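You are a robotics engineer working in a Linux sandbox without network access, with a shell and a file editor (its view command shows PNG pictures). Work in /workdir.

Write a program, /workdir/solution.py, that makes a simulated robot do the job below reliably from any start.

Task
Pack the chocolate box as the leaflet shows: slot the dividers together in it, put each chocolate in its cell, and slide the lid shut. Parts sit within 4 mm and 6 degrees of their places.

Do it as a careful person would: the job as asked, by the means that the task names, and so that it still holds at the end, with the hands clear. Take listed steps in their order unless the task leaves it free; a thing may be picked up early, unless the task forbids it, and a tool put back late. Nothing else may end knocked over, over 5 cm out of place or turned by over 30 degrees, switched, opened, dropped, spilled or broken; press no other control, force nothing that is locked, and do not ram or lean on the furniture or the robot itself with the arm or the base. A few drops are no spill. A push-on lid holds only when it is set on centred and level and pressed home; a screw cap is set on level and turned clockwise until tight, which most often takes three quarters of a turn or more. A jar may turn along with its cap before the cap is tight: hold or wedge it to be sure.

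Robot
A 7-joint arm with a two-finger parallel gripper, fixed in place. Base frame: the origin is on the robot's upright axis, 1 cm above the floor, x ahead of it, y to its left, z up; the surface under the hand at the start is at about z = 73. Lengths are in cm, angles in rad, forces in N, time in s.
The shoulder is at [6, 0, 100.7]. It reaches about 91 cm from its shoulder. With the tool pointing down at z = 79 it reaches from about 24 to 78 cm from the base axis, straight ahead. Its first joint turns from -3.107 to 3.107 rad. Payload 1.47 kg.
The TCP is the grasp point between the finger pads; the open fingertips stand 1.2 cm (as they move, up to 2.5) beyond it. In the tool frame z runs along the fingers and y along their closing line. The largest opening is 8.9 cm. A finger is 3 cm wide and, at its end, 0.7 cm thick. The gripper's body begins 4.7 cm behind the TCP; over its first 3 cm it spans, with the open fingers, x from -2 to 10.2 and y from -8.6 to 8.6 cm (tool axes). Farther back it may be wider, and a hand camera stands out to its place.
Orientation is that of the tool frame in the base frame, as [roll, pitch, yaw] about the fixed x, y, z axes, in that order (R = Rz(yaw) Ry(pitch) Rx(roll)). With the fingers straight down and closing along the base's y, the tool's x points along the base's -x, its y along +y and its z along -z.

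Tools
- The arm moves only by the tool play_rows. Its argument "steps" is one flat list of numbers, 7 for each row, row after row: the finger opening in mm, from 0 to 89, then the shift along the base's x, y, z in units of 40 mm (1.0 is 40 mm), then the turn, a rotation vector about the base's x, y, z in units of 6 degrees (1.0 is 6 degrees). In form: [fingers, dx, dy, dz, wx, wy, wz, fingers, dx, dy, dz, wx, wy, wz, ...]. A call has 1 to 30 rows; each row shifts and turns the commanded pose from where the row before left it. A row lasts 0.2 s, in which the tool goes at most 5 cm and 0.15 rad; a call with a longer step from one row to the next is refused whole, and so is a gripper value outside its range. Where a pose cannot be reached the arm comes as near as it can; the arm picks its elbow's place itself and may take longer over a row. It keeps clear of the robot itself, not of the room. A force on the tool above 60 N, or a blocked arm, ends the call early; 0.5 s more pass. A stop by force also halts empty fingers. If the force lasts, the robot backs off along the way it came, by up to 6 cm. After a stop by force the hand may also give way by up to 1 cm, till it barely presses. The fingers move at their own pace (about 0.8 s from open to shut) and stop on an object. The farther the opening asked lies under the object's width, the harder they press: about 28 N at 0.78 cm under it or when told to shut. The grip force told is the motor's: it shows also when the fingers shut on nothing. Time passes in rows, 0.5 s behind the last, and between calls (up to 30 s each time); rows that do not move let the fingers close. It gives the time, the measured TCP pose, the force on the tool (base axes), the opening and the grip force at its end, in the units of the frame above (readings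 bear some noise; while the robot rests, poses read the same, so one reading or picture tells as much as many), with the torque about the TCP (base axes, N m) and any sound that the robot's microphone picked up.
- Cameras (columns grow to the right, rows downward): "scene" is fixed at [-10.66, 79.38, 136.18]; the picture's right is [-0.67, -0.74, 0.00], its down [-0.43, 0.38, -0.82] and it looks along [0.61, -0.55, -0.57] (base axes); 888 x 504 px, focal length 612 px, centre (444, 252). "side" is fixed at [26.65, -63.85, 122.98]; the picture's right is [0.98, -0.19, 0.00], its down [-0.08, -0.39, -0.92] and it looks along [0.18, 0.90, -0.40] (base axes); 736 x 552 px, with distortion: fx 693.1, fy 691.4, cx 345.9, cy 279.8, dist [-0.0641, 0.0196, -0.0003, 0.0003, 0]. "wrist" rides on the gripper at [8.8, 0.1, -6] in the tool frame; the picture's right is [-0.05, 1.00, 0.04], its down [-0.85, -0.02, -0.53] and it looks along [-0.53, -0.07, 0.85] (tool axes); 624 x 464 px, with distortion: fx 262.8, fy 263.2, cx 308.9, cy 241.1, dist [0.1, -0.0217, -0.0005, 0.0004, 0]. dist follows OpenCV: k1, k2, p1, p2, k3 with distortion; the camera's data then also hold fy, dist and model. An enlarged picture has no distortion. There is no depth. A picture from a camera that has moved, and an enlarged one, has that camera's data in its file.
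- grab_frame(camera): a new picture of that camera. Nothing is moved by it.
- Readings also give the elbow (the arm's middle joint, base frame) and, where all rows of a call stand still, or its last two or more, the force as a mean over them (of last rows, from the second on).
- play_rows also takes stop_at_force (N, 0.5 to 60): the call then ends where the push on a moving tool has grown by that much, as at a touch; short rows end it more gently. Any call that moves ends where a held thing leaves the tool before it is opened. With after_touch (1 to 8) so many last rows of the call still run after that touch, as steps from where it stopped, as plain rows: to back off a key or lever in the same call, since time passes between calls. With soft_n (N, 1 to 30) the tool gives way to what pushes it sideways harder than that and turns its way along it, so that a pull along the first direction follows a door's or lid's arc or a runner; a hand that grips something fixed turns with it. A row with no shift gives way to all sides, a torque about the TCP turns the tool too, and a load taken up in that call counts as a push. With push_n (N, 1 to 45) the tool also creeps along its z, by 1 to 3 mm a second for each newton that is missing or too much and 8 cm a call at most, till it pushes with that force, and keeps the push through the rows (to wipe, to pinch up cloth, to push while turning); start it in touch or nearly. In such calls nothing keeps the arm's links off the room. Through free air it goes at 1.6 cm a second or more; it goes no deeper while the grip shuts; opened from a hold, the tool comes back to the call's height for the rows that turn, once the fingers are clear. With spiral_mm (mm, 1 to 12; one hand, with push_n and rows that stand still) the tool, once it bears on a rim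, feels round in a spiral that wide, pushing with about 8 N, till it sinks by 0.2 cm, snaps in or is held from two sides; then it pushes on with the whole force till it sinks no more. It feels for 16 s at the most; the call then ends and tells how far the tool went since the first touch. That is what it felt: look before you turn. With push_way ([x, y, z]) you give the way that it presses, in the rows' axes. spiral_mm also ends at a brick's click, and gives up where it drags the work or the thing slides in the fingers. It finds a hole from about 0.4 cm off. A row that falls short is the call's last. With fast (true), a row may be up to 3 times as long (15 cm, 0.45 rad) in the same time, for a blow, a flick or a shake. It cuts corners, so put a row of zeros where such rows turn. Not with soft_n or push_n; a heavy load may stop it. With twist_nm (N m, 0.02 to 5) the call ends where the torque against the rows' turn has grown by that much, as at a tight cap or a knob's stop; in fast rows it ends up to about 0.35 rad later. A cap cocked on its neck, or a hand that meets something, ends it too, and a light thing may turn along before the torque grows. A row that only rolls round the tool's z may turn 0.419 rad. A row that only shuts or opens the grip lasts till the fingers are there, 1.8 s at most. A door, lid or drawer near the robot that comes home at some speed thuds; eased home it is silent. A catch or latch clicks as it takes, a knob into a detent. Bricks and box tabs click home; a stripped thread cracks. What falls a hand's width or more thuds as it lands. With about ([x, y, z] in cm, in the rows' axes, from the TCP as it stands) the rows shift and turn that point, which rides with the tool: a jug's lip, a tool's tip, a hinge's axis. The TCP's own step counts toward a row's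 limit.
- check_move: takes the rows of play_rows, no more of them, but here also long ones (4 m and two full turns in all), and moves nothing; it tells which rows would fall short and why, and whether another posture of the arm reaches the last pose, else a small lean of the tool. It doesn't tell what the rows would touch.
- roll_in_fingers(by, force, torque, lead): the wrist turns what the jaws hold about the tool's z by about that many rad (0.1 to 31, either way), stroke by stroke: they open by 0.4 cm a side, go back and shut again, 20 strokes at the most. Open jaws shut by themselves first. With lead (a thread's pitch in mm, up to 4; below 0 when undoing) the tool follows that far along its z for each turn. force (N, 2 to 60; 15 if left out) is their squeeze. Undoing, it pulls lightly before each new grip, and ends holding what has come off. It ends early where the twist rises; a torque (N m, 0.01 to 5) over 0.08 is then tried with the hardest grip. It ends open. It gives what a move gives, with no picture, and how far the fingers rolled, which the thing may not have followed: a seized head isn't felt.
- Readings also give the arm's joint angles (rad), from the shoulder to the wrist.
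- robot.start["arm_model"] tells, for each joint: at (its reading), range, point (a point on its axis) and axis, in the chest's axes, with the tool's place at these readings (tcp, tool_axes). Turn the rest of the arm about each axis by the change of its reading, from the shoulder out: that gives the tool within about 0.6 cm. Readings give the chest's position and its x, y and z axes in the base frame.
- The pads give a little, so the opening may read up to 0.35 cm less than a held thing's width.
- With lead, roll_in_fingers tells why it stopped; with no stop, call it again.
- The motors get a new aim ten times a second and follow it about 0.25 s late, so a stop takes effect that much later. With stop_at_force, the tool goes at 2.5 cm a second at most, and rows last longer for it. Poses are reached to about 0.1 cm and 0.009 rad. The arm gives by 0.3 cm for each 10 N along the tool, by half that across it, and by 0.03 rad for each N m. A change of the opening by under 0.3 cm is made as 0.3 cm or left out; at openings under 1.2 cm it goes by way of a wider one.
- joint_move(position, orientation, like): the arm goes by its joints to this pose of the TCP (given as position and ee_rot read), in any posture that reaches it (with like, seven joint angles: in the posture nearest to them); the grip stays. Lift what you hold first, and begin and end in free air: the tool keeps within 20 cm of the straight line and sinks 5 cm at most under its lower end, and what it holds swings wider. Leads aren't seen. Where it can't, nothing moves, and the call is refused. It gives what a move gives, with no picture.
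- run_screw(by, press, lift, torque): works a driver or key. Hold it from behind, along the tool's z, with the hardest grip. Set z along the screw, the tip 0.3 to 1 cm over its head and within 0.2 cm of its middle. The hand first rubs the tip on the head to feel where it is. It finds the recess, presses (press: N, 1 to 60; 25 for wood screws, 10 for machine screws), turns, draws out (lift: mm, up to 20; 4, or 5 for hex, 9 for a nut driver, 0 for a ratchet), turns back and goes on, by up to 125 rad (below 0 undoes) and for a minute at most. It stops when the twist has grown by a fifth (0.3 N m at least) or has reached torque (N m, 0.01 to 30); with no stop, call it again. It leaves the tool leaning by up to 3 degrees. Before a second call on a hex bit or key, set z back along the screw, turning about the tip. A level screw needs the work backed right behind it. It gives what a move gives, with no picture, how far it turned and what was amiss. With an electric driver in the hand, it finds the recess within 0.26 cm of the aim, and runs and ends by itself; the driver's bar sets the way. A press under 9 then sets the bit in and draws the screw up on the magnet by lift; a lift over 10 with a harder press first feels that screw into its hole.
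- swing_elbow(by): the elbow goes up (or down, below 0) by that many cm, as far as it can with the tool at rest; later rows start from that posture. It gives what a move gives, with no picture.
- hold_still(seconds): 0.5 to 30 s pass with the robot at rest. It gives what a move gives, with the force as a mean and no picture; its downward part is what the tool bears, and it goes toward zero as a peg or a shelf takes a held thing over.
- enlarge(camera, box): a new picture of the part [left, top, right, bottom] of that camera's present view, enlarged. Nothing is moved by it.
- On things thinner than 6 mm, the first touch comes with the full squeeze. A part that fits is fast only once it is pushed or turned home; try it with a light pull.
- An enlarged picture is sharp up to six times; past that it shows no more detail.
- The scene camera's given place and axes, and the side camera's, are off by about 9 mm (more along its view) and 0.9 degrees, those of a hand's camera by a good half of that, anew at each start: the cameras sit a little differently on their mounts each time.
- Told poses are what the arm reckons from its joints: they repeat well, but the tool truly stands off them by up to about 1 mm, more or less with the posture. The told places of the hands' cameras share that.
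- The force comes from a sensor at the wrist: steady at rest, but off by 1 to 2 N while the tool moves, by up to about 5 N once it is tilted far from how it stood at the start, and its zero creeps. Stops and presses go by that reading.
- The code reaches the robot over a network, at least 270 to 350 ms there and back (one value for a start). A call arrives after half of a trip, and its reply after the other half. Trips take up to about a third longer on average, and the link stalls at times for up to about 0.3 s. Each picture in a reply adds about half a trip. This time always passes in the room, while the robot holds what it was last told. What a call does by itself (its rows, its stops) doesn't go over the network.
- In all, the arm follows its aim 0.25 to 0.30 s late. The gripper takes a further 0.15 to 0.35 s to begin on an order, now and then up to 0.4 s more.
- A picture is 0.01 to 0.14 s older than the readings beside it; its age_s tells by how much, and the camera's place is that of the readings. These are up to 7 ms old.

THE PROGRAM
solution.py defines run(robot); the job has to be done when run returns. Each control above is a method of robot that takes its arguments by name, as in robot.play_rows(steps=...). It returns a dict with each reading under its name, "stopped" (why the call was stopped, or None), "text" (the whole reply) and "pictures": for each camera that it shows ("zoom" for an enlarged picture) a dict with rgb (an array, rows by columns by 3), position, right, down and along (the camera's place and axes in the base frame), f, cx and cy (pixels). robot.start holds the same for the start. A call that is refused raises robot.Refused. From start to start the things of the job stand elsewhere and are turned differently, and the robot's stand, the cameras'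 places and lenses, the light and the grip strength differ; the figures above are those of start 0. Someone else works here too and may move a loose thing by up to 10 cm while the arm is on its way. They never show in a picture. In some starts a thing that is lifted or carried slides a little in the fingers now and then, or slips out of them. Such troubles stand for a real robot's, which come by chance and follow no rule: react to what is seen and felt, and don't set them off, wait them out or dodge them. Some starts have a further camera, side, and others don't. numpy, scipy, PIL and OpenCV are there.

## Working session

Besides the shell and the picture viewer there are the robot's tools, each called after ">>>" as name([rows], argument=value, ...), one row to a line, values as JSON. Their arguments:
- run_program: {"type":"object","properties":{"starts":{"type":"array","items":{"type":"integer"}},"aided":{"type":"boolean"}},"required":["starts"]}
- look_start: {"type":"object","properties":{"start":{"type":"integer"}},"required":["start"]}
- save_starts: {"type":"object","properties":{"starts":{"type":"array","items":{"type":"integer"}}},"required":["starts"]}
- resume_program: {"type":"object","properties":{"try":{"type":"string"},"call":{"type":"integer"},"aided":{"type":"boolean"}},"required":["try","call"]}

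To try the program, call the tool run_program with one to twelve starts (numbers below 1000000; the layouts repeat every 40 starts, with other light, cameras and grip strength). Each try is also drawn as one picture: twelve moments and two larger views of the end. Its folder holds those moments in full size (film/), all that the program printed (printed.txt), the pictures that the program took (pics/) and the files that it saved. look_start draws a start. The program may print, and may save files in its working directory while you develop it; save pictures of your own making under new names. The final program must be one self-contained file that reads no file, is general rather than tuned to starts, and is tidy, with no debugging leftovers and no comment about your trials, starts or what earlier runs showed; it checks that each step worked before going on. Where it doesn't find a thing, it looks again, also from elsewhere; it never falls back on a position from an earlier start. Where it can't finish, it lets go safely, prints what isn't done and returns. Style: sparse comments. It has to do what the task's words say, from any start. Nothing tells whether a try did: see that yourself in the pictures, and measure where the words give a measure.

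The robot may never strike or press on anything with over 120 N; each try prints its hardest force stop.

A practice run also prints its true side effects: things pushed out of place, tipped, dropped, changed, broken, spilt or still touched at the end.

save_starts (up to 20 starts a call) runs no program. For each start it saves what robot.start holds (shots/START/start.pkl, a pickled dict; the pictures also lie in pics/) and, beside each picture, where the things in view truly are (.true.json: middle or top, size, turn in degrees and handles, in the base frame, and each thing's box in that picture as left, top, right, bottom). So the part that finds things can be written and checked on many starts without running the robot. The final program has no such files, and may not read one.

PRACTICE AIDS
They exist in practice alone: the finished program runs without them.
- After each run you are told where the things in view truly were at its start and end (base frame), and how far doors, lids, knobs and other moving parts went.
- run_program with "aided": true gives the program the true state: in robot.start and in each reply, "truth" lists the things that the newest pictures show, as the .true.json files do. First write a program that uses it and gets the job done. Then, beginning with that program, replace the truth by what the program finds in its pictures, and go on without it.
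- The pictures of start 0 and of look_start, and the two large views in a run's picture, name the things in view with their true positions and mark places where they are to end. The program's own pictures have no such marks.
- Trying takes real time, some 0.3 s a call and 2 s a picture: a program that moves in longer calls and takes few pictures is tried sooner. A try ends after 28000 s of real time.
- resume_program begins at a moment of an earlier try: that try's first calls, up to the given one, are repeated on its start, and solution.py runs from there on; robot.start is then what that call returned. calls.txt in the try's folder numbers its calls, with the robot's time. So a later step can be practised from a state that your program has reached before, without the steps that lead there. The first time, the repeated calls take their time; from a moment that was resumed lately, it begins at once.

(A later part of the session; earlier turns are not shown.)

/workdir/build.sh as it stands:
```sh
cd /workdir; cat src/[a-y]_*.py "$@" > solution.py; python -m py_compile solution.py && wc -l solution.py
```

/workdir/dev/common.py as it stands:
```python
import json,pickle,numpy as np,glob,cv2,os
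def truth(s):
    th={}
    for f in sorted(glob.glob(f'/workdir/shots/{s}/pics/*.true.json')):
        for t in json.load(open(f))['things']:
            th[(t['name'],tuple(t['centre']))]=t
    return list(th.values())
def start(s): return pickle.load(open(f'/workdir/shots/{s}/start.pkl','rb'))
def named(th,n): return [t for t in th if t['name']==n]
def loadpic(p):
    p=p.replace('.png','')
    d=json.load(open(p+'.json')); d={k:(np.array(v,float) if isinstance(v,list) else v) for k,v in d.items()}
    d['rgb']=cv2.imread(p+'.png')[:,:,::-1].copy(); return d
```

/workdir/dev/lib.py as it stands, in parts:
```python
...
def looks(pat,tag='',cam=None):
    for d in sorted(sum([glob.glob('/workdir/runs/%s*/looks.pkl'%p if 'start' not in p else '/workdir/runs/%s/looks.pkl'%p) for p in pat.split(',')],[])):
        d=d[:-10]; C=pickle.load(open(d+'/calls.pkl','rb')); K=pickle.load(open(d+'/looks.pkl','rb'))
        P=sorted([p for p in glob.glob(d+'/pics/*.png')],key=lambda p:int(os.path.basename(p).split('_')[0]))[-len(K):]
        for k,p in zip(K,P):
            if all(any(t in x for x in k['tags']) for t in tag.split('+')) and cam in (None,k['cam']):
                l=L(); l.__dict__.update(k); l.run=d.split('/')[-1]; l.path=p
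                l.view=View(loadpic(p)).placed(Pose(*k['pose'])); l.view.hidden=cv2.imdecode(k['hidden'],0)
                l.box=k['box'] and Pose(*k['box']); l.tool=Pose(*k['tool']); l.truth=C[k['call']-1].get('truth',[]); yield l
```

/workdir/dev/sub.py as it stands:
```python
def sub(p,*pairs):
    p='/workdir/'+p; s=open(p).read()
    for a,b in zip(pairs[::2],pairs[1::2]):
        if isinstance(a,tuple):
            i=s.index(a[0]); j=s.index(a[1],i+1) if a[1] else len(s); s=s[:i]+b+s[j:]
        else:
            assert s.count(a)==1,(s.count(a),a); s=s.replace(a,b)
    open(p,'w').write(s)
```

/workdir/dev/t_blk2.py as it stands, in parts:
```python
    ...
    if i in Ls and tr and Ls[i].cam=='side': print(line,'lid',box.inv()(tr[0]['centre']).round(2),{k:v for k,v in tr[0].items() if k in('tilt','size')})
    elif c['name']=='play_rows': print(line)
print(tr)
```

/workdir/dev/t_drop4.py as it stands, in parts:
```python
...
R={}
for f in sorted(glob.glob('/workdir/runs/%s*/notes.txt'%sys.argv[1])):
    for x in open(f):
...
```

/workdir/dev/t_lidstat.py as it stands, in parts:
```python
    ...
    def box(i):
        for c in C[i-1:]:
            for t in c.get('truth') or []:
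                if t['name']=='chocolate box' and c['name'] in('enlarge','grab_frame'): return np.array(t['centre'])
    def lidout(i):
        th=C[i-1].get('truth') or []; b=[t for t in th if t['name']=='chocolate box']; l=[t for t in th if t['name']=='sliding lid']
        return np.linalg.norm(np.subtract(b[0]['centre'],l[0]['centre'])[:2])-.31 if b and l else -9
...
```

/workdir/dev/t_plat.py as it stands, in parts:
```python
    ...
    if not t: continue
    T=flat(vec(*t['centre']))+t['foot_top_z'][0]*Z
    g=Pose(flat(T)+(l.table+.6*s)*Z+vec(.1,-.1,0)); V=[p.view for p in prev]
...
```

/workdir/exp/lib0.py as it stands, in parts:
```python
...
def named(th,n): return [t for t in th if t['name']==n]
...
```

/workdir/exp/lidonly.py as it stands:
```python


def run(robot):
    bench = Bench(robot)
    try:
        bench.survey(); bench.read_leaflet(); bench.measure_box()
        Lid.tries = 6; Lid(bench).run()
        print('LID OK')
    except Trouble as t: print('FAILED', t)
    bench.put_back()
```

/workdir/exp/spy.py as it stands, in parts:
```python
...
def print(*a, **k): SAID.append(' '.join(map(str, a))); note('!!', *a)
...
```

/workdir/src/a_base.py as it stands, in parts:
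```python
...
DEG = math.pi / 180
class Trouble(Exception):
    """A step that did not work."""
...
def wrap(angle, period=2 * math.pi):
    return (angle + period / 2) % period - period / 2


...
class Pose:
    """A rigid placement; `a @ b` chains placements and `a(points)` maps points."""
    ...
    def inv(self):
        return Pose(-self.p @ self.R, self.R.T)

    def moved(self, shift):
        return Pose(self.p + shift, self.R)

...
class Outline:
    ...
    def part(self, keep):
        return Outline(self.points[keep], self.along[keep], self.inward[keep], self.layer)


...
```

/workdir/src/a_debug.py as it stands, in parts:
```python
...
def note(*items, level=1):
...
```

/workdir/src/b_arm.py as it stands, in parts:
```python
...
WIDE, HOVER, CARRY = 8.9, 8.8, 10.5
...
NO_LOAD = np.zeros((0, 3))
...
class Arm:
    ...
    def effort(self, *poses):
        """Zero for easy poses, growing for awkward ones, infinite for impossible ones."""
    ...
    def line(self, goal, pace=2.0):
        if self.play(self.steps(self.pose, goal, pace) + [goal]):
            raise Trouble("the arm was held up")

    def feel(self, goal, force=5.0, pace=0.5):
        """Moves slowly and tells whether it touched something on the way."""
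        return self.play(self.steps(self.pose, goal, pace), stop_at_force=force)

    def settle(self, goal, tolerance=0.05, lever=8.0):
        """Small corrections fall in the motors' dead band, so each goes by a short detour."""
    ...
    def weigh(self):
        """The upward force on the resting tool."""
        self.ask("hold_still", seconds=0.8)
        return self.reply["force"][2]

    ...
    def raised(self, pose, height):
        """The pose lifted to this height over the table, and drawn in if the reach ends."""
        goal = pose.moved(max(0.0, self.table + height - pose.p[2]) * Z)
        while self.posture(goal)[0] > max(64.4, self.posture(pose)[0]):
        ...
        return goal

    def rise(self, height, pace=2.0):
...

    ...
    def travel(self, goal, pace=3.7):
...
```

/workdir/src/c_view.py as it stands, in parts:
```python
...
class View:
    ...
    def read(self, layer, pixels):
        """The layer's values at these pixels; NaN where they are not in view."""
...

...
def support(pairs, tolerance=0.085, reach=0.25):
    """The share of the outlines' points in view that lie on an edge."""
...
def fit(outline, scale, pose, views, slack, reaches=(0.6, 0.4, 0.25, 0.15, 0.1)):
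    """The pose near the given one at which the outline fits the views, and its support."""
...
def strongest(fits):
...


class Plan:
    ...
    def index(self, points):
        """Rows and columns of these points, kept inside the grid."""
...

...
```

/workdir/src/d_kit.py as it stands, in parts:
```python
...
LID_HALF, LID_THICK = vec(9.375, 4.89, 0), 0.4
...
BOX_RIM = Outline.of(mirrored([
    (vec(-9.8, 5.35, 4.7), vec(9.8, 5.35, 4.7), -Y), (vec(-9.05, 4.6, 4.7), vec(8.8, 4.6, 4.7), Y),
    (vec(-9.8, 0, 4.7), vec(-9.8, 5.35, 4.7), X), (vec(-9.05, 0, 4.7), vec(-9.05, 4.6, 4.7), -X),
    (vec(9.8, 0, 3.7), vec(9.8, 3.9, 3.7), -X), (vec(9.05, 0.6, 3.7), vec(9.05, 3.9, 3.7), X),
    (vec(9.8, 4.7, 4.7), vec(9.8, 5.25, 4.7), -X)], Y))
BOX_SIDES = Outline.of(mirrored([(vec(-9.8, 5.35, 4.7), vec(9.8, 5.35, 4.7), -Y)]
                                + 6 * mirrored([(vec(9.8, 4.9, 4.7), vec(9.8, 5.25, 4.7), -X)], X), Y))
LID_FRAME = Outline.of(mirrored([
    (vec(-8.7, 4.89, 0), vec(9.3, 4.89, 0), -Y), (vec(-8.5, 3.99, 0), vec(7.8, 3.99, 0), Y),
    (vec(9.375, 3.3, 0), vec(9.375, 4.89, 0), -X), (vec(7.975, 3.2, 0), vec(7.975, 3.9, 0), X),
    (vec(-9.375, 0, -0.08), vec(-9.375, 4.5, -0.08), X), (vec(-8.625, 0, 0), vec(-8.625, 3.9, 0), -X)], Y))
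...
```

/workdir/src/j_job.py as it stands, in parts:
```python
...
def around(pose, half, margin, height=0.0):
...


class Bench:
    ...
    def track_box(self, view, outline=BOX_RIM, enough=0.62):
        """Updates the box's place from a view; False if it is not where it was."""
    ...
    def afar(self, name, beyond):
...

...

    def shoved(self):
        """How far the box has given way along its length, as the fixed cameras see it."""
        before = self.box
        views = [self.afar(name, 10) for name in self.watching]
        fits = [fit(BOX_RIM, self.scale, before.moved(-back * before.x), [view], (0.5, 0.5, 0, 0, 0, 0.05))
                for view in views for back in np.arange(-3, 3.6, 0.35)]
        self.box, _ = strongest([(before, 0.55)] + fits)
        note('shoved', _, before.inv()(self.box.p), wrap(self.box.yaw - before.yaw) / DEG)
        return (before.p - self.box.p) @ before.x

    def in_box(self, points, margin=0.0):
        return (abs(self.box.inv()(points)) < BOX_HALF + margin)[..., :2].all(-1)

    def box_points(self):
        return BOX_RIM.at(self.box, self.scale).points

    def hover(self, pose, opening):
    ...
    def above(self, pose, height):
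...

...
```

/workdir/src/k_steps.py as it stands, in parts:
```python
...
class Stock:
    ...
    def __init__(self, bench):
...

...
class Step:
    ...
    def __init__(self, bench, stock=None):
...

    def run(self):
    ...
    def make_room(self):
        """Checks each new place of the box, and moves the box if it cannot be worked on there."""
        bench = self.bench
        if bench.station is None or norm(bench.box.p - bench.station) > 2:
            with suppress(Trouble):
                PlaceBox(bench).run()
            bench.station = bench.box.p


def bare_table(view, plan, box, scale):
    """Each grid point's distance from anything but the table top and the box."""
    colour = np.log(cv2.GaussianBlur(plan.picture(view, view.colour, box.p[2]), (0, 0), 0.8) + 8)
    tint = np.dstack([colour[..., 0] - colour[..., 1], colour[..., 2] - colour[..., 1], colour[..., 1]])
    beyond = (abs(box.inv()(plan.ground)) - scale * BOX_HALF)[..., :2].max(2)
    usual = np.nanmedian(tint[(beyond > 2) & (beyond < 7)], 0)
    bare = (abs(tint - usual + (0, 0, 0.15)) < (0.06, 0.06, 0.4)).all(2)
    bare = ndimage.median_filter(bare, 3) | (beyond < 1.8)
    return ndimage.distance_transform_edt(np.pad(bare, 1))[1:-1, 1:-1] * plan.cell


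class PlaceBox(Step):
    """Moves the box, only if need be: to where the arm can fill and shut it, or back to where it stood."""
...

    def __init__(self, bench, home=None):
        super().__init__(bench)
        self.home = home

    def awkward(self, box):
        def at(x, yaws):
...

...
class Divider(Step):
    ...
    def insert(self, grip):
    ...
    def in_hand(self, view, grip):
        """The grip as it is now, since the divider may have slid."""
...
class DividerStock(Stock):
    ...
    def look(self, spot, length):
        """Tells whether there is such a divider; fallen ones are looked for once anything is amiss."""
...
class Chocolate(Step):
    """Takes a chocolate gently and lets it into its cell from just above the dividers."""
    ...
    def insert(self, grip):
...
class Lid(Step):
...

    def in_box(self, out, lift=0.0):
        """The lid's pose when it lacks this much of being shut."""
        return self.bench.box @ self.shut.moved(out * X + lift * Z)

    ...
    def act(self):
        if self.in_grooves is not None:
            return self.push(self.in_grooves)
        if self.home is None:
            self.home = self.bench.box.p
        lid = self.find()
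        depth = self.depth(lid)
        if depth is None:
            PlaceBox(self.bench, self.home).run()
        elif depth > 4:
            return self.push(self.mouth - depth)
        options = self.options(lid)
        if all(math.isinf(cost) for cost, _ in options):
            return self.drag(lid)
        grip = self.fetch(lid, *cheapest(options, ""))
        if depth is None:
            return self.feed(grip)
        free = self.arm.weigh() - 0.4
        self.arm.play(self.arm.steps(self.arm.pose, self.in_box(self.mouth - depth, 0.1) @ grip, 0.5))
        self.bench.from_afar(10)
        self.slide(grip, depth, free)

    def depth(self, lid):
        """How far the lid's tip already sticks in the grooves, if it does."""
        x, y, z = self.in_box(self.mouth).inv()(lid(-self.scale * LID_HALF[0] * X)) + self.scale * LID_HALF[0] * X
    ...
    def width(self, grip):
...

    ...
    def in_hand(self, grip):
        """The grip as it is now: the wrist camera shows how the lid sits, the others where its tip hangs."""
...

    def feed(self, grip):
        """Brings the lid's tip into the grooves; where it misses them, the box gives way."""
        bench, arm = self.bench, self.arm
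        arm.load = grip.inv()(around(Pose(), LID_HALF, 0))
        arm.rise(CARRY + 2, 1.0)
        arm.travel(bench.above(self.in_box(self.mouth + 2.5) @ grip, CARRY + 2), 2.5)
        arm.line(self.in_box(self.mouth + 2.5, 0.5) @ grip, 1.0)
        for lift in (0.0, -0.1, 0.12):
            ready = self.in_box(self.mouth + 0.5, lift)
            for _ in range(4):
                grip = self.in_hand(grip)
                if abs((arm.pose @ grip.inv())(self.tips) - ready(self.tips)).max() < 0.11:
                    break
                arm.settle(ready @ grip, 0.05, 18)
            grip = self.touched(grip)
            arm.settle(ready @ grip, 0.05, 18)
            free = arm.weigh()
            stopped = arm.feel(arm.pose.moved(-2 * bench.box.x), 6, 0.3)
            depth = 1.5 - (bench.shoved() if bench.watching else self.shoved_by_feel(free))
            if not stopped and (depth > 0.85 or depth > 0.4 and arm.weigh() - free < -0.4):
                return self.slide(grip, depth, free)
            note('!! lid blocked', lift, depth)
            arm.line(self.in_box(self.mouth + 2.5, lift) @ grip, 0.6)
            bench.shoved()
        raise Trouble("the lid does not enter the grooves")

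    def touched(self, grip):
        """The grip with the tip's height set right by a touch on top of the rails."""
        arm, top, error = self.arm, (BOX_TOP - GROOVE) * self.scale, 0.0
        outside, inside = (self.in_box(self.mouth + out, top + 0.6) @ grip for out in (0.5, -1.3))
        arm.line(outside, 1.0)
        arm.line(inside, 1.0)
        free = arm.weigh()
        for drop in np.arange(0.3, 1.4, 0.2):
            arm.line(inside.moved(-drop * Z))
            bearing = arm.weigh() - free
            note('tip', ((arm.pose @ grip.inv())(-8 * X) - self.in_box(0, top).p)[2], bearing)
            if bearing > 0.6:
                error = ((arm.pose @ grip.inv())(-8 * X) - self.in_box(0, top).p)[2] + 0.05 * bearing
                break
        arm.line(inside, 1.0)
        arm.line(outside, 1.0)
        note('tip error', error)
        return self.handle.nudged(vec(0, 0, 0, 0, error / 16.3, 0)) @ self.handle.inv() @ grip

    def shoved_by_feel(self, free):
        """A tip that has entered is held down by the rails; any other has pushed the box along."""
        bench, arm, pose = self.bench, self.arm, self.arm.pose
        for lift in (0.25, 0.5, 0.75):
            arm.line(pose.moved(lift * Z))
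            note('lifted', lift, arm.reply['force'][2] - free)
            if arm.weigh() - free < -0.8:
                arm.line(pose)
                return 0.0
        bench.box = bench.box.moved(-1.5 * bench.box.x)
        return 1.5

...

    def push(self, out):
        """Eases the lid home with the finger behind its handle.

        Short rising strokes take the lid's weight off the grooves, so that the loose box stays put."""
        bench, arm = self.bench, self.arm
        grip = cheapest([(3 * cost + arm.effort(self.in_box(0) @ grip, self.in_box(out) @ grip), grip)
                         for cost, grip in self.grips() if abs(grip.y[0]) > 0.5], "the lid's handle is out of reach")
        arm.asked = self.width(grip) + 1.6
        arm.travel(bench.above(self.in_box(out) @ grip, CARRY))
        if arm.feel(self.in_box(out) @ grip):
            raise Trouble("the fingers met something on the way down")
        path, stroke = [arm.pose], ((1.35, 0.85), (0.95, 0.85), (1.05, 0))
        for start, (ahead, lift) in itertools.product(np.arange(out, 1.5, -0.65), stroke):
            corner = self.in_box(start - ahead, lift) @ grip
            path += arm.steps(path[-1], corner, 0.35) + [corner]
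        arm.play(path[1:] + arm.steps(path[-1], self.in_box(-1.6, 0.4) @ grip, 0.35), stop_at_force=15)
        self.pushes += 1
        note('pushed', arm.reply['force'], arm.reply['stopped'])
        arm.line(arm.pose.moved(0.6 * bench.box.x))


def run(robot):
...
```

```bash
cd /workdir/dev && export OMP_NUM_THREADS=1 OPENBLAS_NUM_THREADS=1 && cat > t_blk3.py <<'E'
from lib import *
for d in sorted(sum([glob.glob('/workdir/runs/%s*/notes.txt'%p) for p in sys.argv[1].split(',')],[])):
    L=open(d).read().split('\n'); d=d[:-10]
    if not any('tip error' in x for x in L): continue
    C=pickle.load(open(d+'/calls.pkl','rb')); K=pickle.load(open(d+'/looks.pkl','rb'))
    for i,x in enumerate(L):
        if 'tip error' in x:
            n=int(x.split()[0][1:]); blocked='blocked' in ' '.join(L[i+1:i+5])
            k=[k for k in K if k['call']>n][0]; box=Pose(*k['box']); s=k['scale']; tool=box.inv()@Pose(*k['tool'])
            T=C[k['call']-1].get('truth',[]); lid=named(T,'sliding lid'); b=named(T,'chocolate box')
            if not lid or not b or k['cam']=='wrist': continue
            lid=lid[0]; c=box.inv()(lid['centre']); 
            print(d.split('/')[-1].replace('_start',':'),n,'X' if blocked else ' ',x.split()[-1],'dy %.2f yaw %.1f cz %.2f foot %.2f top %.2f tilt %s toolz %.2f lean %d'%(c[1],wrap(lid['yaw']*DEG-box.yaw)/DEG,c[2]-4.7*s,lid['foot_top_z'][0]-box.p[2]-3.7*s if 'foot_top_z' in lid else 9,lid['foot_top_z'][1]-box.p[2]-5.7*s if 'foot_top_z' in lid else 9,lid.get('tilt'),tool.p[2]-4.1*s,tool.tilt/DEG))
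E
python t_blk3.py 031,032,038,042,047,049
```

```text
031:15 101 X 0.44 dy 0.17 yaw -0.1 cz 0.16 foot -0.08 top 0.29 tilt 1 toolz 2.80 lean 1
031:15 140   0.22 dy -0.01 yaw 0.4 cz 0.06 foot -0.18 top 0.29 tilt 1 toolz 2.72 lean 1
031:20 83 X -0.15 dy -0.05 yaw 0.1 cz 0.00 foot -0.09 top 0.05 tilt 0 toolz 2.97 lean 30
031:20 113   0.011 dy -0.04 yaw 0.1 cz 0.00 foot -0.09 top 0.05 tilt 0 toolz 2.90 lean 30
031:24 59   0.07 dy -0.07 yaw 0.2 cz 0.15 foot 0.14 top 0.08 tilt 0 toolz 3.00 lean 4
031:33 90   0.22 dy 0.08 yaw -0.2 cz 0.11 foot 0.09 top 0.13 tilt 0 toolz 3.00 lean 0
032:15 374   0.15 dy 0.05 yaw -0.0 cz 0.16 foot 0.03 top 0.29 tilt 1 toolz 2.94 lean 5
032:20 394   0.013 dy -0.07 yaw 0.7 cz -0.02 foot -0.11 top 0.04 tilt 0 toolz 2.90 lean 29
032:25 416   0.11 dy 0.05 yaw -0.4 cz -0.03 foot -0.08 top 0.11 tilt 1 toolz 2.76 lean 0
032:27 363   0.11 dy -0.03 yaw 0.3 cz 0.22 foot 0.11 top 0.17 tilt 0 toolz 3.01 lean 0
032:34 387   0.06 dy -0.03 yaw 0.4 cz 0.10 foot -0.12 top 0.11 tilt 0 toolz 3.02 lean 0
032:37 371   0.011 dy -0.00 yaw -0.4 cz 0.12 foot -0.01 top 0.04 tilt 0 toolz 2.98 lean 0
032:38 420   0.07 dy -0.01 yaw -0.5 cz -0.00 foot -0.09 top 0.00 tilt 0 toolz 2.76 lean 0
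032:39 380   0.15 dy -0.05 yaw -0.3 cz 0.05 foot -0.02 top 0.12 tilt 0 toolz 3.00 lean 0
038:40 385   0.62 dy -0.29 yaw 0.8 cz -0.08 foot -0.29 top 0.12 tilt 1 toolz 2.58 lean 13
038:41 383   0.11 dy -0.07 yaw 0.4 cz 0.00 foot -0.14 top 0.14 tilt 1 toolz 2.78 lean 3
038:43 370 X 0.05 dy 0.10 yaw 0.3 cz 0.02 foot -0.12 top -0.00 tilt 0 toolz 3.24 lean 15
038:43 400 X 0.016 dy 0.01 yaw 0.3 cz -0.09 foot -0.13 top -0.11 tilt 0 toolz 3.17 lean 15
038:43 431   0.03 dy 0.01 yaw 0.4 cz 0.10 foot 0.06 top 0.08 tilt 0 toolz 3.34 lean 15
038:44 386   0.13 dy 0.23 yaw -0.2 cz 0.07 foot -0.04 top 0.18 tilt 1 toolz 2.81 lean 19
038:46 366   0.11 dy 0.07 yaw 0.1 cz 0.01 foot 0.00 top 0.14 tilt 0 toolz 2.75 lean 9
038:47 386   0.11 dy -0.03 yaw 0.5 cz -0.04 foot -0.07 top -0.03 tilt 0 toolz 3.05 lean 19
038:48 386   0.05 dy 0.09 yaw -0.1 cz 0.02 foot -0.12 top 0.06 tilt 0 toolz 2.91 lean 0
038:49 401   0.09 dy -0.07 yaw 0.3 cz 0.02 foot -0.10 top 0.14 tilt 1 toolz 2.88 lean 0
038:50 376   0.51 dy 0.05 yaw 0.3 cz -0.33 foot -0.55 top -0.12 tilt 1 toolz 3.36 lean 10
038:53 439   0.11 dy -0.07 yaw -0.5 cz 0.12 foot 0.10 top 0.24 tilt 0 toolz 2.91 lean 0
042:3 356   0.010 dy 0.09 yaw -0.1 cz 0.06 foot 0.06 top 0.08 tilt 0 toolz 3.37 lean 14
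042:54 390   0.09 dy 0.03 yaw -0.4 cz 0.07 foot -0.01 top 0.15 tilt 0 toolz 2.88 lean 0
042:57 386   -0.47 dy 0.06 yaw -0.0 cz -0.06 foot -0.04 top 0.02 tilt 0 toolz 3.46 lean 0
042:58 395   0.03 dy -0.02 yaw 0.1 cz 0.03 foot -0.13 top 0.10 tilt 1 toolz 2.76 lean 0
042:59 385   0.08 dy 0.10 yaw 0.2 cz 0.10 foot -0.11 top 0.10 tilt 1 toolz 3.14 lean 14
042:60 367   0.13 dy 0.14 yaw -0.5 cz 0.05 foot -0.04 top 0.11 tilt 0 toolz 2.92 lean 29
042:61 371   0.13 dy 0.01 yaw 0.3 cz 0.02 foot -0.02 top 0.16 tilt 0 toolz 3.02 lean 10
042:63 505   0.07 dy 0.00 yaw 0.1 cz -0.08 foot -0.09 top 0.04 tilt 1 toolz 2.86 lean 0
042:64 409   0.14 dy 0.10 yaw -0.2 cz 0.03 foot -0.08 top 0.06 tilt 1 toolz 3.07 lean 4
042:65 375   0.03 dy -0.02 yaw -0.4 cz 0.05 foot 0.00 top 0.09 tilt 0 toolz 2.96 lean 0
047:56 317   0.02 dy -0.02 yaw -0.3 cz 0.03 foot -0.01 top 0.07 tilt 0 toolz 2.89 lean 0
049:149 408 X 0.08 dy -0.02 yaw 0.2 cz -0.34 foot -0.46 top -0.22 tilt 1 toolz 2.77 lean 0
049:149 438 X 0.12 dy 0.01 yaw 0.3 cz -0.14 foot -0.26 top 0.08 tilt 1 toolz 2.93 lean 1
049:149 473 X 0.07 dy 0.04 yaw -0.7 cz -0.74 foot -1.16 top -0.22 tilt 2 toolz 3.32 lean 1
049:149 543 X 0.12 dy 0.04 yaw 0.4 cz -0.37 foot -0.69 top -0.15 tilt 2 toolz 3.27 lean 4
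049:149 600   0.014 dy 0.00 yaw 0.4 cz 0.04 foot 0.02 top 0.16 tilt 1 toolz 3.01 lean 5
049:150 381   0.04 dy 0.08 yaw 0.2 cz 0.03 foot -0.08 top 0.04 tilt 0 toolz 2.80 lean 14
049:157 405   0.10 dy -0.06 yaw 0.4 cz -0.00 foot -0.09 top 0.06 tilt 1 toolz 2.76 lean 0
```

```bash
cd /workdir/dev && export OMP_NUM_THREADS=1 OPENBLAS_NUM_THREADS=1 && cat ../runs/048_start150/printed.txt; awk '$2>330 && $2<420' ../runs/048_start150/calls.txt | cut -c1-100 | tr '\n' ';' | sed 's/play_rows/p/g; s/ s / /g'; echo; grep -H -A1 "Chocolate.*slipped" ../runs/0[234]*/notes.txt | cut -c9-170; grep -c "Chocolate.*True" ../runs/0[234]*/notes.txt | awk -F: '{s+=$2} END {print s}'
```

```text
The long divider: the part slipped out of the fingers.
Chocolate 1 (red): the part slipped out of the fingers.
Chocolate 1 (red): the chocolate is no longer where it was.
Chocolate 1 (red): the chocolate is no longer where it was.
Chocolate 1 (red): the chocolate is no longer where it was.
Chocolate 1 (red): the chocolate is no longer where it was.
Chocolate 1 (red): the chocolate is no longer where it was.
Not done from this step on. Chocolate 1 (red): it did not work after several attempts.
168 330.5 hold_still;169 332.1 hold_still;170 334.0 p;171 335.7 hold_still;172 337.3 p;173 338.8 p;174 340.7 p;175 343.4 p;176 343.8 enlarge;177 348.1 p;178 348.4 enlarge;179 351.3 p;180 353.4 swing_elbow;181 353.8 enlarge;182 360.0 p;183 360.4 enlarge;184 363.2 p;185 364.7 p;186 367.0 p;187 370.0 p;188 371.5 p;189 374.0 p;190 374.4 enlarge;191 377.4 p;192 377.7 enlarge;193 380.6 p;194 381.0 enlarge;195 390.9 p;196 392.2 swing_elbow;197 392.6 enlarge;198 394.0 p;199 400.3 p;200 400.7 enlarge;201 403.6 p;202 404.0 enlarge;203 406.9 p;204 408.2 swing_elbow;205 408.6 enlarge;206 418.4 p;207 419.8 swing_elbow;
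038_start51/notes.txt:#236 !! Chocolate 3 (gold): the part slipped out of the fingers.
038_start51/notes.txt-#236 at [63.50 14.27 78.36] 451.60 stopped in row 1: the held thing left the tool; the commanded pose is now the measured one

038_start51/notes.txt:#308 !! Chocolate 6 (dark): the part slipped out of the fingers.
038_start51/notes.txt-#308 at [56.64 23.72 77.97] 601.10 stopped in row 1: the held thing left the tool; the commanded pose is now the measured one
038_start51/notes.txt:#309 !! Not done from this step on. Chocolate 6 (dark): the part slipped out of the fingers.

049_start157/notes.txt:#238 !! Chocolate 4 (dark): the part slipped out of the fingers.
049_start157/notes.txt-#238 at [52.51 16.08 79.82] 467.80 stopped in row 3: the held thing left the tool; the commanded pose is now the measured one
530
```

```bash
cd /workdir && grep -h lifted runs/0*/notes.txt | awk '{printf "%s/%s ", $3,$4}'; python - <<'E'
import sys; sys.path.insert(0,'dev')
from sub import sub
sub('src/d_kit.py','BOX_SIDES = ','BOX_ENDS = BOX_RIM.part(BOX_RIM.inward[:, 0] != 0)\nBOX_SIDES = ')
sub('src/j_job.py',('    def shoved(self):','    def in_box('),
'''    def shoved(self):
        """How far the box has given way along its length, as long as a fixed camera sees its ends."""
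        before, fits = self.box, [(self.box, 0)]
        for view in [self.afar(name, 10) for name in self.watching]:
            for back in np.arange(-3, 3.6, 0.35):
                box, score = fit(BOX_RIM, self.scale, before.moved(-back * before.x), [view], (0.5, 0.5, 0, 0, 0, 0.05))
                fits.append((box, min(score, 0.1 + support([(view, BOX_ENDS.at(box, self.scale))]))))
        box, score = strongest(fits)
        note('shoved', score, before.inv()(box.p), wrap(box.yaw - before.yaw) / DEG)
        if score > 0.55:
            self.box = box
        else:
            self.watching = []
        return max(0.0, (before.p - self.box.p) @ before.x)

''')
sub('src/k_steps.py',
'''    def __init__(self, bench, home=None):
        super().__init__(bench)
        self.home = home
''','''    def __init__(self, bench, home=None, keep_off=NO_LOAD):
        super().__init__(bench)
        self.home, self.keep_off = home, keep_off
''',
'''def bare_table(view, plan, box, scale):''','''def bare_table(view, plan, box, scale, taken):''',
'''    bare = ndimage.median_filter(bare, 3) | (beyond < 1.8)
''','''    bare = ndimage.median_filter(bare, 3) | (beyond < 1.8)
    bare[plan.index(taken)] = False
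''',
'bare_table(view, plan, box, scale)\n','bare_table(view, plan, box, scale, self.keep_off)\n',
'''            PlaceBox(self.bench, self.home).run()
''','''            with suppress(Trouble):
                PlaceBox(self.bench, self.home, LID_FRAME.at(lid, self.scale).points).run()
''',
'''        self.slide(grip, depth, free)

    def depth''','''        self.slide(grip, depth, free)
        self.let_go(grip)

    def depth''',
('    def feed(self, grip):','    def touched(self, grip)'),
'''    def feed(self, grip):
        """Brings the lid's tip into the grooves; where it misses them, the box gives way."""
        bench, arm = self.bench, self.arm
        arm.load = grip.inv()(around(Pose(), LID_HALF, 0))
        for lift in (0.1, 0.2, 0.0):
            self.approach(grip)
            grip = self.aim(grip, self.in_box(self.mouth + 0.5, lift))
            free = arm.weigh()
            stopped = arm.feel(arm.pose.moved(-1.8 * bench.box.x), 6, 0.3)
            depth = 1.3 - bench.shoved()
            entered = not stopped and (bench.watching and depth > 0.85 or depth > 0.3 and self.held_down(free))
            if entered and self.slide(grip, depth, free) > 3:
                return self.let_go(grip)
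            note('!! lid blocked', lift, depth, entered)
            arm.line(self.in_box(self.mouth + 2.5, lift) @ grip, 0.6)
            if entered and self.held_down(free):
                return self.let_go(grip)
        raise Trouble("the lid does not enter the grooves")

    def approach(self, grip):
        """Looks at the box from over it, then brings the lid in front of its open end."""
        bench, arm = self.bench, self.arm
        arm.rise(CARRY + 2, 1.0)
        poses = [(0.1 * out, arm.raised(self.in_box(out) @ grip, CARRY + 5)) for out in (1, 5, 9, 13)]
        arm.travel(min(poses, key=lambda pair: pair[0] + arm.effort(pair[1]))[1], 2.5)
        if not bench.track_box(self.eyes.look(), enough=0.62 - 0.04 * self.attempt):
            raise Trouble("the box is no longer where it was")
        arm.travel(bench.above(self.in_box(self.mouth + 2.5) @ grip, CARRY + 2), 2.5)
        arm.line(self.in_box(self.mouth + 2.5, 0.5) @ grip, 1.0)

    def aim(self, grip, ready):
        """Lines the lid up by sight and by touch, and anew if it has slid in the fingers meanwhile."""
        arm = self.arm
        grip = self.in_hand(grip)
        for _ in range(4):
            for _ in range(2):
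                arm.settle(ready @ grip, 0.05, 18)
                grip = self.in_hand(grip)
                if abs((arm.pose @ grip.inv())(self.tips) - ready(self.tips)).max() < 0.15:
                    break
            seen, felt = grip, self.touched(grip)
            arm.settle(ready @ felt, 0.05, 18)
            grip = self.in_hand(seen)
            slid = (arm.pose @ grip.inv())(self.tips) - (arm.pose @ seen.inv())(self.tips)
            note('slid', slid[:, 2])
            if abs(slid[:, 2].mean()) < 0.15:
                return felt
        arm.settle(ready @ grip, 0.05, 18)
        return grip

''',
('    def shoved_by_feel','    def push(self, out)'),
'''    def held_down(self, free):
        """Tells whether the tip lies under the rails, by lifting it a little."""
        arm, pose = self.arm, self.arm.pose
        for lift in (0.25, 0.5, 0.75):
            arm.line(pose.moved(lift * Z))
            note('lifted', lift, arm.reply['force'][2] - free)
            if arm.weigh() - free < -0.7:
                arm.line(pose)
                return True
        return False

    def slide(self, grip, depth, free):
        """Slides the lid on until the grooves can bear it, and gives its depth; it must not lift the box."""
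        bench, arm = self.bench, self.arm
        track, shoved, stuck = (bench.box.inv() @ arm.pose).moved(depth * X), 0.0, False
        try:
            while depth + 1.2 * shoved < (7 if bench.watching else 9) and shoved < 3.5 and not stuck:
                for _ in range(4):
                    bearing = arm.weigh() - free
                    if abs(bearing - 0.15) > 0.55:
                        track = track.moved(np.clip(0.04 * bearing + math.copysign(0.04, bearing), -0.16, 0.16) * Z)
                    if bearing > -0.8:
                        break
                    arm.line(bench.box @ track.moved(-depth * X))
                    note('lowered', bearing)
                stuck = arm.feel(bench.box @ track.moved(-(depth + 2.2) * X), 8, 0.45)
                shoved += bench.shoved()
                depth = track.p[0] - bench.box.inv()(arm.pose.p)[0]
        except Trouble:
            self.let_go(grip)
            raise
        return depth

    def let_go(self, grip):
        self.stock.spot = (self.arm.pose @ grip.inv()).p
        self.bench.let_go(self.width(grip) + 1.3)

''')
E
cat dev/t_lidstat.py | head -30; cat exp/drop4.py | head -50
```

```text
0.25/-1.00 0.25/-2.10 import sys,glob,pickle,re,numpy as np
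for pat in sys.argv[1:]:
  for d in sorted(glob.glob('/workdir/runs/%s*'%pat)):
    N=open(d+'/notes.txt').read().split('\n'); C=pickle.load(open(d+'/calls.pkl','rb')); out=[]; free=None
    def box(i):
        for c in C[i-1:]:
            for t in c.get('truth') or []:
                if t['name']=='chocolate box' and c['name'] in('enlarge','grab_frame'): return np.array(t['centre'])
    def lidout(i):
        th=C[i-1].get('truth') or []; b=[t for t in th if t['name']=='chocolate box']; l=[t for t in th if t['name']=='sliding lid']
        return np.linalg.norm(np.subtract(b[0]['centre'],l[0]['centre'])[:2])-.31 if b and l else -9
    last=None
    for n in N:
        w=n.split()
        if len(w)<2: continue
        i=int(w[0][1:]) if w[0][1:].isdigit() else 0
        if n.find('lid grip')>0: out.append('G%.0f/%.0f'%(float(w[3]),float(w[4]))); free=None
        elif w[1]=='shoved':
            if free is None: free=[c for c in C[:i] if c['name']=='hold_still'][-1]['force'][2]
            f=[c for c in C[:i] if c['name']=='play_rows'][-1]['force'][2]-free
            out.append('%.1f@%.1fN'%(-float(w[3][1:]),f))
        elif ' lid at ' in n: 
            b=box(i); mv='' if last is None or b is None else ' m%.1f'%np.linalg.norm(b-last); last=b
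            out.append('[%s %.1f t%.1f%s]'%(w[3],float(w[4]),lidout(i),mv))
        elif w[1]=='lowered': out.append('v')
        elif 'lid blocked' in n: out.append('X'); free=None
    if out: print(d.split('/')[-1][:3]+'/'+d.split('start')[1],' '.join(out).replace('-0.0@','0@').replace('0.0@','0@')[:190])


def run(robot):
    bench = Bench(robot); arm = bench.arm
    bench.survey(); bench.read_leaflet(); bench.measure_box()
    platter = Platter(bench); rng = np.random.default_rng(int(bench.box.p[0] * 100))
    for kind in ('red', 'white', 'gold', 'dark'):
        c = Chocolate(bench, platter, bench.kinds.index(kind))
        part, grip = c.choose(platter.find(kind)); home = part
        bench.hover(part @ grip, c.width + 0.8); last = None
        for i in range(71):
            arm.asked = c.width + 0.8
            arm.line(bench.above(home @ grip, HOVER))
            part, score = fit_chocolate([bench.eyes.look(ring(part(Z), 4))], kind, bench.scale, part)
            if last: note('DROP', kind, score, *(flat(part.p - last[0].p) @ last[0].R)[:2], *last[1:])
            if i == 70 or score < 0.6: break
            up, drop = rng.uniform(0, 0.75), (1.1, 3.0)[i % 2]
            g = grip.moved(up * Z)
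            arm.line(part @ g, 1.0); arm.jaws(c.width - 0.4); f0 = arm.reply['finger_force']
            up = arm.pose.p[2] - (part @ grip).p[2]; g = grip.moved(up * Z)
            off = flat(part.p - arm.pose.p) @ arm.pose.x * arm.pose.x
            with suppress(Slipped): arm.play(arm.steps(arm.pose, (home @ g).moved(drop * Z), 0.6))
            last = arm.pose.moved(off), (up + c.tip[2]) / bench.scale, drop, f0, arm.reply['finger_force'], arm.opening - c.width
            with suppress(Trouble): arm.jaws(c.width + 1.2)
    print('done')
```

```bash
cd /workdir && bash build.sh exp/lidonly.py exp/spy.py
```

```text
2269 solution.py
```

>>> run_program(starts=[149,155,43,20,55,50,40], aided=true)

```text
start 149: the program ran to its end; ended at 334 s after 176 calls; force stops 0; side effects: none; picture: runs/050_start149/film.png
truly, at the start (base frame, cm): chocolate box middle [41.5, 34.1, 76.3], turned 126.0 degrees; long divider middle [19.5, 59.4, 76.0], turned 52.0 degrees; short divider middle [23.8, 54.9, 76.0], turned -116.0 degrees; short divider middle [27.2, 53.3, 76.0], turned -116.0 degrees; short divider middle [30.5, 51.7, 76.0], turned -116.0 degrees; dark chocolate truffle middle [42.5, 6.4, 75.9], turned -176.0 degrees; gold foil praline middle [46.1, -1.3, 76.0], turned -117.0 degrees; white chocolate praline middle [45.7, 3.1, 75.6], turned 81.0 degrees; red foil praline middle [51.0, -7.7, 75.7], turned 153.0 degrees; white chocolate praline middle [52.8, 2.1, 75.6], turned -14.0 degrees; red foil praline middle [58.5, -1.8, 75.7], turned -36.0 degrees; dark chocolate truffle middle [50.5, 8.6, 75.9], turned -54.0 degrees; gold foil praline middle [45.9, 9.1, 76.0], turned 147.0 degrees; sliding lid middle [66.5, 17.2, 76.0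], turned -72.0 degrees; chocolate platter middle [49.4, 1.9, 74.3], turned -52.0 degrees; lid rest middle [60.9, 17.2, 74.6], turned -129.0 degrees
truly, at the end (base frame, cm): chocolate box middle [48.3, 28.4, 76.3], turned 134.0 degrees; long divider middle [19.4, 59.3, 76.0], turned 51.0 degrees; short divider middle [23.6, 54.8, 76.0], turned -117.0 degrees; short divider middle [26.8, 53.1, 76.0], turned -117.0 degrees; short divider middle [30.2, 51.5, 76.0], turned -117.0 degrees; dark chocolate truffle middle [42.5, 6.4, 75.9], turned -176.0 degrees; gold foil praline middle [46.1, -1.3, 76.0], turned -117.0 degrees; white chocolate praline middle [45.7, 3.1, 75.6], turned 81.0 degrees; red foil praline middle [51.0, -7.7, 75.7], turned 153.0 degrees; white chocolate praline middle [52.8, 2.1, 75.6], turned -14.0 degrees; red foil praline middle [58.5, -1.8, 75.7], turned -36.0 degrees; dark chocolate truffle middle [50.5, 8.6, 75.9], turned -54.0 degrees; gold foil praline middle [45.9, 9.1, 76.0], turned 147.0 degrees; sliding lid middle [48.1, 28.7, 78.6], turned 134.0 degrees; chocolate box leaflet middle [53.0, 57.5, 87.7], turned -36.0 degrees; divider block middle [25.3, 53.9, 74.7], turned -27.0 degrees
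0 troubles; LID OK

start 155: the program ran to its end; ended at 268 s after 124 calls; force stops 0; side effects: none; picture: runs/050_start155/film.png
truly, at the start (base frame, cm): chocolate box middle [45.7, 31.6, 76.0], turned 38.0 degrees; long divider middle [41.5, 57.8, 75.6], turned -5.0 degrees; short divider middle [43.2, 50.6, 75.7], turned 163.0 degrees; short divider middle [43.9, 48.2, 75.7], turned 168.0 degrees; short divider middle [43.8, 45.8, 75.7], turned 166.0 degrees; dark chocolate truffle middle [43.2, 10.1, 75.6], turned 141.0 degrees; gold foil praline middle [46.6, -1.7, 75.7], turned -100.0 degrees; white chocolate praline middle [43.2, 3.4, 75.4], turned 159.0 degrees; red foil praline middle [49.2, 7.5, 75.5], turned -47.0 degrees; white chocolate praline middle [45.1, -11.7, 75.4], turned -123.0 degrees; red foil praline middle [51.4, 1.7, 75.5], turned 166.0 degrees; dark chocolate truffle middle [50.5, -8.5, 75.6], turned 60.0 degrees; gold foil praline middle [50.6, -2.6, 75.7], turned -9.0 degrees; sliding lid middle [79.3, 3.9, 75.7], turned 48.0 degrees; chocolate platter middle [48.4, 0.0, 74.1], turned -83.0 degrees
truly, at the end (base frame, cm): chocolate box middle [42.7, 32.9, 76.0], turned -30.0 degrees; long divider middle [41.5, 57.8, 75.6], turned -5.0 degrees; short divider middle [43.2, 50.6, 75.7], turned 163.0 degrees; short divider middle [43.9, 48.2, 75.7], turned 168.0 degrees; short divider middle [43.8, 45.8, 75.7], turned 166.0 degrees; dark chocolate truffle middle [43.2, 10.1, 75.6], turned 141.0 degrees; gold foil praline middle [46.6, -1.7, 75.7], turned -100.0 degrees; white chocolate praline middle [43.2, 3.4, 75.4], turned 159.0 degrees; red foil praline middle [49.2, 7.5, 75.5], turned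 -47.0 degrees; white chocolate praline middle [45.1, -11.7, 75.4], turned -123.0 degrees; red foil praline middle [51.4, 1.7, 75.5], turned 166.0 degrees; dark chocolate truffle middle [50.5, -8.5, 75.6], turned 60.0 degrees; gold foil praline middle [50.6, -2.6, 75.7], turned -9.0 degrees; sliding lid middle [43.0, 32.7, 78.2], turned -30.0 degrees; chocolate platter middle [48.4, 0.0, 74.1], turned -83.0 degrees; divider block middle [44.3, 50.0, 74.5], turned -102.0 degrees
0 troubles; LID OK

start 43: the program ran to its end; ended at 215 s after 103 calls; force stops 0; side effects: none; picture: runs/050_start43/film.png
truly, at the start (base frame, cm): chocolate box middle [36.4, 55.0, 75.2], turned -125.0 degrees; long divider middle [15.1, 70.7, 74.4], turned 34.0 degrees; short divider middle [21.4, 68.9, 74.9], turned -143.0 degrees; short divider middle [24.3, 65.2, 74.9], turned -144.0 degrees; short divider middle [24.6, 62.6, 74.9], turned -142.0 degrees; dark chocolate truffle middle [43.0, 29.0, 74.9], turned 148.0 degrees; gold foil praline middle [35.2, 34.5, 75.0], turned 59.0 degrees; white chocolate praline middle [39.7, 32.1, 74.6], turned 180.0 degrees; red foil praline middle [48.1, 23.2, 74.7], turned -14.0 degrees; white chocolate praline middle [49.0, 32.2, 74.6], turned -116.0 degrees; red foil praline middle [52.2, 28.8, 74.7], turned 100.0 degrees; dark chocolate truffle middle [45.3, 35.6, 74.9], turned -49.0 degrees; gold foil praline middle [38.7, 38.1, 75.0], turned -15.0 degrees; sliding lid middle [64.6, 35.3, 75.0], turned -37.0 degrees; divider block middle [23.3, 66.6, 73.7], turned -54.0 degrees
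truly, at the end (base frame, cm): chocolate box middle [37.0, 56.0, 75.2], turned -125.0 degrees; long divider middle [15.1, 70.7, 74.4], turned 34.0 degrees; short divider middle [21.4, 68.9, 74.9], turned -143.0 degrees; short divider middle [24.3, 65.2, 74.9], turned -144.0 degrees; short divider middle [24.6, 62.6, 74.9], turned -142.0 degrees; dark chocolate truffle middle [43.0, 29.0, 74.9], turned 148.0 degrees; gold foil praline middle [35.2, 34.5, 75.0], turned 59.0 degrees; white chocolate praline middle [39.7, 32.1, 74.6], turned 180.0 degrees; red foil praline middle [48.1, 23.2, 74.7], turned -14.0 degrees; white chocolate praline middle [49.0, 32.2, 74.6], turned -116.0 degrees; red foil praline middle [52.2, 28.8, 74.7], turned 100.0 degrees; dark chocolate truffle middle [45.3, 35.6, 74.9], turned -49.0 degrees; gold foil praline middle [38.7, 38.1, 75.0], turned -15.0 degrees; sliding lid middle [36.8, 55.7, 77.5], turned -125.0 degrees; chocolate platter middle [44.4, 30.8, 73.3], turned -45.0 degrees; divider block middle [23.3, 66.6, 73.7], turned -54.0 degrees
0 troubles; LID OK

start 20: the program ran to its end; ended at 509 s after 280 calls; force stops 0; side effects: none; picture: runs/050_start20/film.png
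truly, at the start (base frame, cm): chocolate box middle [42.2, 43.8, 76.8], turned -69.0 degrees; long divider middle [28.7, 71.3, 76.5], turned 10.0 degrees; short divider middle [29.0, 65.6, 76.5], turned -163.0 degrees; short divider middle [30.1, 62.0, 76.5], turned -163.0 degrees; short divider middle [31.2, 58.4, 76.5], turned 17.0 degrees; dark chocolate truffle middle [52.0, 28.0, 76.4], turned -108.0 degrees; gold foil praline middle [62.5, 28.7, 76.6], turned 167.0 degrees; white chocolate praline middle [57.1, 26.2, 76.2], turned 132.0 degrees; red foil praline middle [66.2, 13.2, 76.3], turned 33.0 degrees; white chocolate praline middle [60.9, 21.1, 76.2], turned -44.0 degrees; red foil praline middle [68.8, 20.5, 76.3], turned -136.0 degrees; dark chocolate truffle middle [56.9, 30.9, 76.4], turned 170.0 degrees; gold foil praline middle [64.0, 24.2, 76.6], turned 99.0 degrees; sliding lid middle [81.2, 36.4, 76.7], turned 0.0 degrees; chocolate platter middle [61.7, 23.7, 74.8], turned -44.0 degrees
truly, at the end (base frame, cm): chocolate box middle [40.0, 47.2, 76.8], turned -65.0 degrees; long divider middle [28.6, 71.4, 76.5], turned 10.0 degrees; short divider middle [29.0, 65.6, 76.5], turned -163.0 degrees; short divider middle [30.1, 62.1, 76.5], turned -163.0 degrees; short divider middle [31.2, 58.5, 76.5], turned 17.0 degrees; dark chocolate truffle middle [48.8, 24.6, 76.4], turned -103.0 degrees; gold foil praline middle [59.2, 26.3, 76.6], turned 173.0 degrees; white chocolate praline middle [54.0, 23.3, 76.2], turned 137.0 degrees; red foil praline middle [64.2, 11.2, 76.3], turned 38.0 degrees; white chocolate praline middle [58.2, 18.6, 76.2], turned -39.0 degrees; red foil praline middle [66.2, 18.8, 76.3], turned -130.0 degrees;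 dark chocolate truffle middle [53.3, 27.9, 76.4], turned 175.0 degrees; gold foil praline middle [61.1, 21.9, 76.6], turned 105.0 degrees; sliding lid middle [40.1, 46.8, 79.1], turned -65.0 degrees; chocolate platter middle [58.8, 21.3, 74.8], turned -38.0 degrees; divider block middle [29.6, 63.8, 75.2], turned -73.0 degrees
1 troubles; LID OK

start 55: the program ran to its end; ended at 273 s after 129 calls; force stops 0; side effects: none; picture: runs/050_start55/film.png
truly, at the start (base frame, cm): chocolate box middle [33.6, 43.7, 77.1], turned 29.0 degrees; long divider middle [7.1, 65.1, 76.8], turned 49.0 degrees; short divider middle [11.7, 61.5, 76.8], turned -140.0 degrees; short divider middle [14.0, 58.7, 76.8], turned -140.0 degrees; short divider middle [16.4, 55.9, 76.8], turned 40.0 degrees; dark chocolate truffle middle [46.7, 16.9, 76.7], turned -19.0 degrees; gold foil praline middle [46.7, 7.1, 76.8], turned 120.0 degrees; white chocolate praline middle [42.0, 14.8, 76.4], turned -155.0 degrees; red foil praline middle [50.0, 4.4, 76.5], turned -175.0 degrees; white chocolate praline middle [39.9, 20.3, 76.4], turned 165.0 degrees; red foil praline middle [54.4, 4.6, 76.5], turned -16.0 degrees; dark chocolate truffle middle [45.9, 21.4, 76.7], turned 79.0 degrees; gold foil praline middle [51.6, 14.2, 76.8], turned 133.0 degrees; sliding lid middle [50.5, 33.5, 77.0], turned -12.0 degrees; chocolate platter middle [47.3, 12.5, 75.1], turned -56.0 degrees
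truly, at the end (base frame, cm): chocolate box middle [33.9, 46.2, 77.1], turned -90.0 degrees; long divider middle [7.1, 65.1, 76.8], turned 49.0 degrees; short divider middle [11.7, 61.5, 76.8], turned -140.0 degrees; short divider middle [14.0, 58.7, 76.8], turned -140.0 degrees; short divider middle [16.4, 55.9, 76.8], turned 40.0 degrees; dark chocolate truffle middle [46.7, 16.9, 76.7], turned -19.0 degrees; gold foil praline middle [46.7, 7.1, 76.8], turned 120.0 degrees; white chocolate praline middle [42.0, 14.8, 76.4], turned -155.0 degrees; red foil praline middle [50.0, 4.4, 76.5], turned -175.0 degrees; white chocolate praline middle [39.9, 20.3, 76.4], turned 165.0 degrees; red foil praline middle [54.4, 4.6, 76.5], turned -16.0 degrees; dark chocolate truffle middle [45.9, 21.4, 76.7], turned 79.0 degrees; gold foil praline middle [51.6, 14.2, 76.8], turned 133.0 degrees; sliding lid middle [33.9, 45.8, 79.4], turned -90.0 degrees; lid rest middle [52.5, 33.6, 75.4], turned -61.0 degrees; divider block middle [12.8, 60.1, 75.5], turned -50.0 degrees
0 troubles; LID OK

start 50: the program ran to its end; ended at 226 s after 106 calls; force stops 0; side effects: none; picture: runs/050_start50/film.png
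truly, at the start (base frame, cm): chocolate box middle [43.0, 45.2, 75.5], turned -83.0 degrees; long divider middle [16.7, 62.7, 74.6], turned 65.0 degrees; short divider middle [23.7, 60.6, 75.2], turned -86.0 degrees; short divider middle [27.5, 60.9, 75.2], turned -86.0 degrees; short divider middle [29.7, 61.7, 75.2], turned -87.0 degrees; dark chocolate truffle middle [47.6, 17.1, 75.1], turned 53.0 degrees; gold foil praline middle [57.1, 11.9, 75.3], turned -87.0 degrees; white chocolate praline middle [52.2, 13.6, 74.9], turned -174.0 degrees; red foil praline middle [62.0, 7.4, 75.0], turned 82.0 degrees; white chocolate praline middle [53.8, 19.0, 74.9], turned -136.0 degrees; red foil praline middle [64.8, 12.5, 75.0], turned -79.0 degrees; dark chocolate truffle middle [48.9, 22.4, 75.1], turned -119.0 degrees; gold foil praline middle [59.5, 16.6, 75.3], turned -23.0 degrees; sliding lid middle [69.5, 35.9, 75.4], turned -53.0 degrees; chocolate platter middle [55.3, 16.7, 73.5], turned -32.0 degrees; lid rest middle [69.7, 31.9, 73.8], turned -65.0 degrees
truly, at the end (base frame, cm): chocolate box middle [42.9, 46.6, 75.5], turned -83.0 degrees; long divider middle [16.7, 62.7, 74.6], turned 65.0 degrees; short divider middle [23.7, 60.6, 75.2], turned -86.0 degrees; short divider middle [27.5, 60.9, 75.2], turned -86.0 degrees; short divider middle [29.7, 61.7, 75.2], turned -87.0 degrees; dark chocolate truffle middle [47.6, 17.1, 75.1], turned 53.0 degrees; gold foil praline middle [57.1, 11.9, 75.3], turned -87.0 degrees; white chocolate praline middle [52.2, 13.6, 74.9], turned -174.0 degrees; red foil praline middle [62.0, 7.4, 75.0], turned 82.0 degrees; white chocolate praline middle [53.8, 19.0, 74.9], turned -136.0 degrees; red foil praline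 middle [64.7, 12.5, 75.0], turned -79.0 degrees; dark chocolate truffle middle [48.8, 22.4, 75.1], turned -119.0 degrees; gold foil praline middle [59.5, 16.6, 75.3], turned -23.0 degrees; sliding lid middle [43.0, 46.2, 77.9], turned -83.0 degrees; divider block middle [25.6, 60.8, 74.0], turned 4.0 degrees; lid rest middle [61.8, 24.3, 73.8], turned -32.0 degrees
1 troubles; LID OK

start 40: the program ran to its end; ended at 333 s after 176 calls; force stops 0; side effects: none; picture: runs/050_start40/film.png
truly, at the start (base frame, cm): chocolate box middle [47.6, 33.3, 75.4], turned 92.0 degrees; long divider middle [27.9, 48.8, 75.0], turned 26.0 degrees; short divider middle [27.7, 46.5, 75.0], turned -147.0 degrees; short divider middle [29.8, 43.3, 75.0], turned -147.0 degrees; short divider middle [31.8, 40.1, 75.0], turned -147.0 degrees; dark chocolate truffle middle [46.1, 3.8, 74.9], turned 101.0 degrees; gold foil praline middle [49.3, 0.5, 75.1], turned -51.0 degrees; white chocolate praline middle [52.4, -5.0, 74.7], turned -31.0 degrees; red foil praline middle [52.6, 4.4, 74.8], turned 17.0 degrees; white chocolate praline middle [57.8, -9.4, 74.7], turned 179.0 degrees; red foil praline middle [62.0, -6.0, 74.8], turned -158.0 degrees; dark chocolate truffle middle [50.7, 8.0, 74.9], turned -112.0 degrees; gold foil praline middle [59.4, -2.1, 75.1], turned -102.0 degrees; sliding lid middle [69.9, 14.8, 75.0], turned 11.0 degrees; divider block middle [28.7, 44.9, 73.8], turned -57.0 degrees
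truly, at the end (base frame, cm): chocolate box middle [50.1, 30.4, 75.4], turned 122.0 degrees; long divider middle [28.1, 48.6, 74.4], turned 33.0 degrees; short divider middle [27.8, 46.4, 75.0], turned -147.0 degrees; short divider middle [29.8, 43.3, 75.0], turned -147.0 degrees; short divider middle [31.8, 40.1, 75.0], turned -147.0 degrees; dark chocolate truffle middle [46.1, 3.8, 74.9], turned 101.0 degrees; gold foil praline middle [49.3, 0.5, 75.1], turned -51.0 degrees; white chocolate praline middle [52.4, -5.0, 74.7], turned -31.0 degrees; red foil praline middle [52.6, 4.4, 74.8], turned 17.0 degrees; white chocolate praline middle [57.8, -9.4, 74.7], turned 179.0 degrees; red foil praline middle [62.0, -6.0, 74.8], turned -158.0 degrees; dark chocolate truffle middle [50.7, 8.0, 74.9], turned -112.0 degrees; gold foil praline middle [59.4, -2.1, 75.1], turned -102.0 degrees; sliding lid middle [49.8, 30.7, 77.7], turned 122.0 degrees; divider block middle [28.7, 44.9, 73.8], turned -57.0 degrees; chocolate box leaflet middle [65.7, 56.0, 85.3], turned -68.0 degrees
0 troubles; LID OK
```

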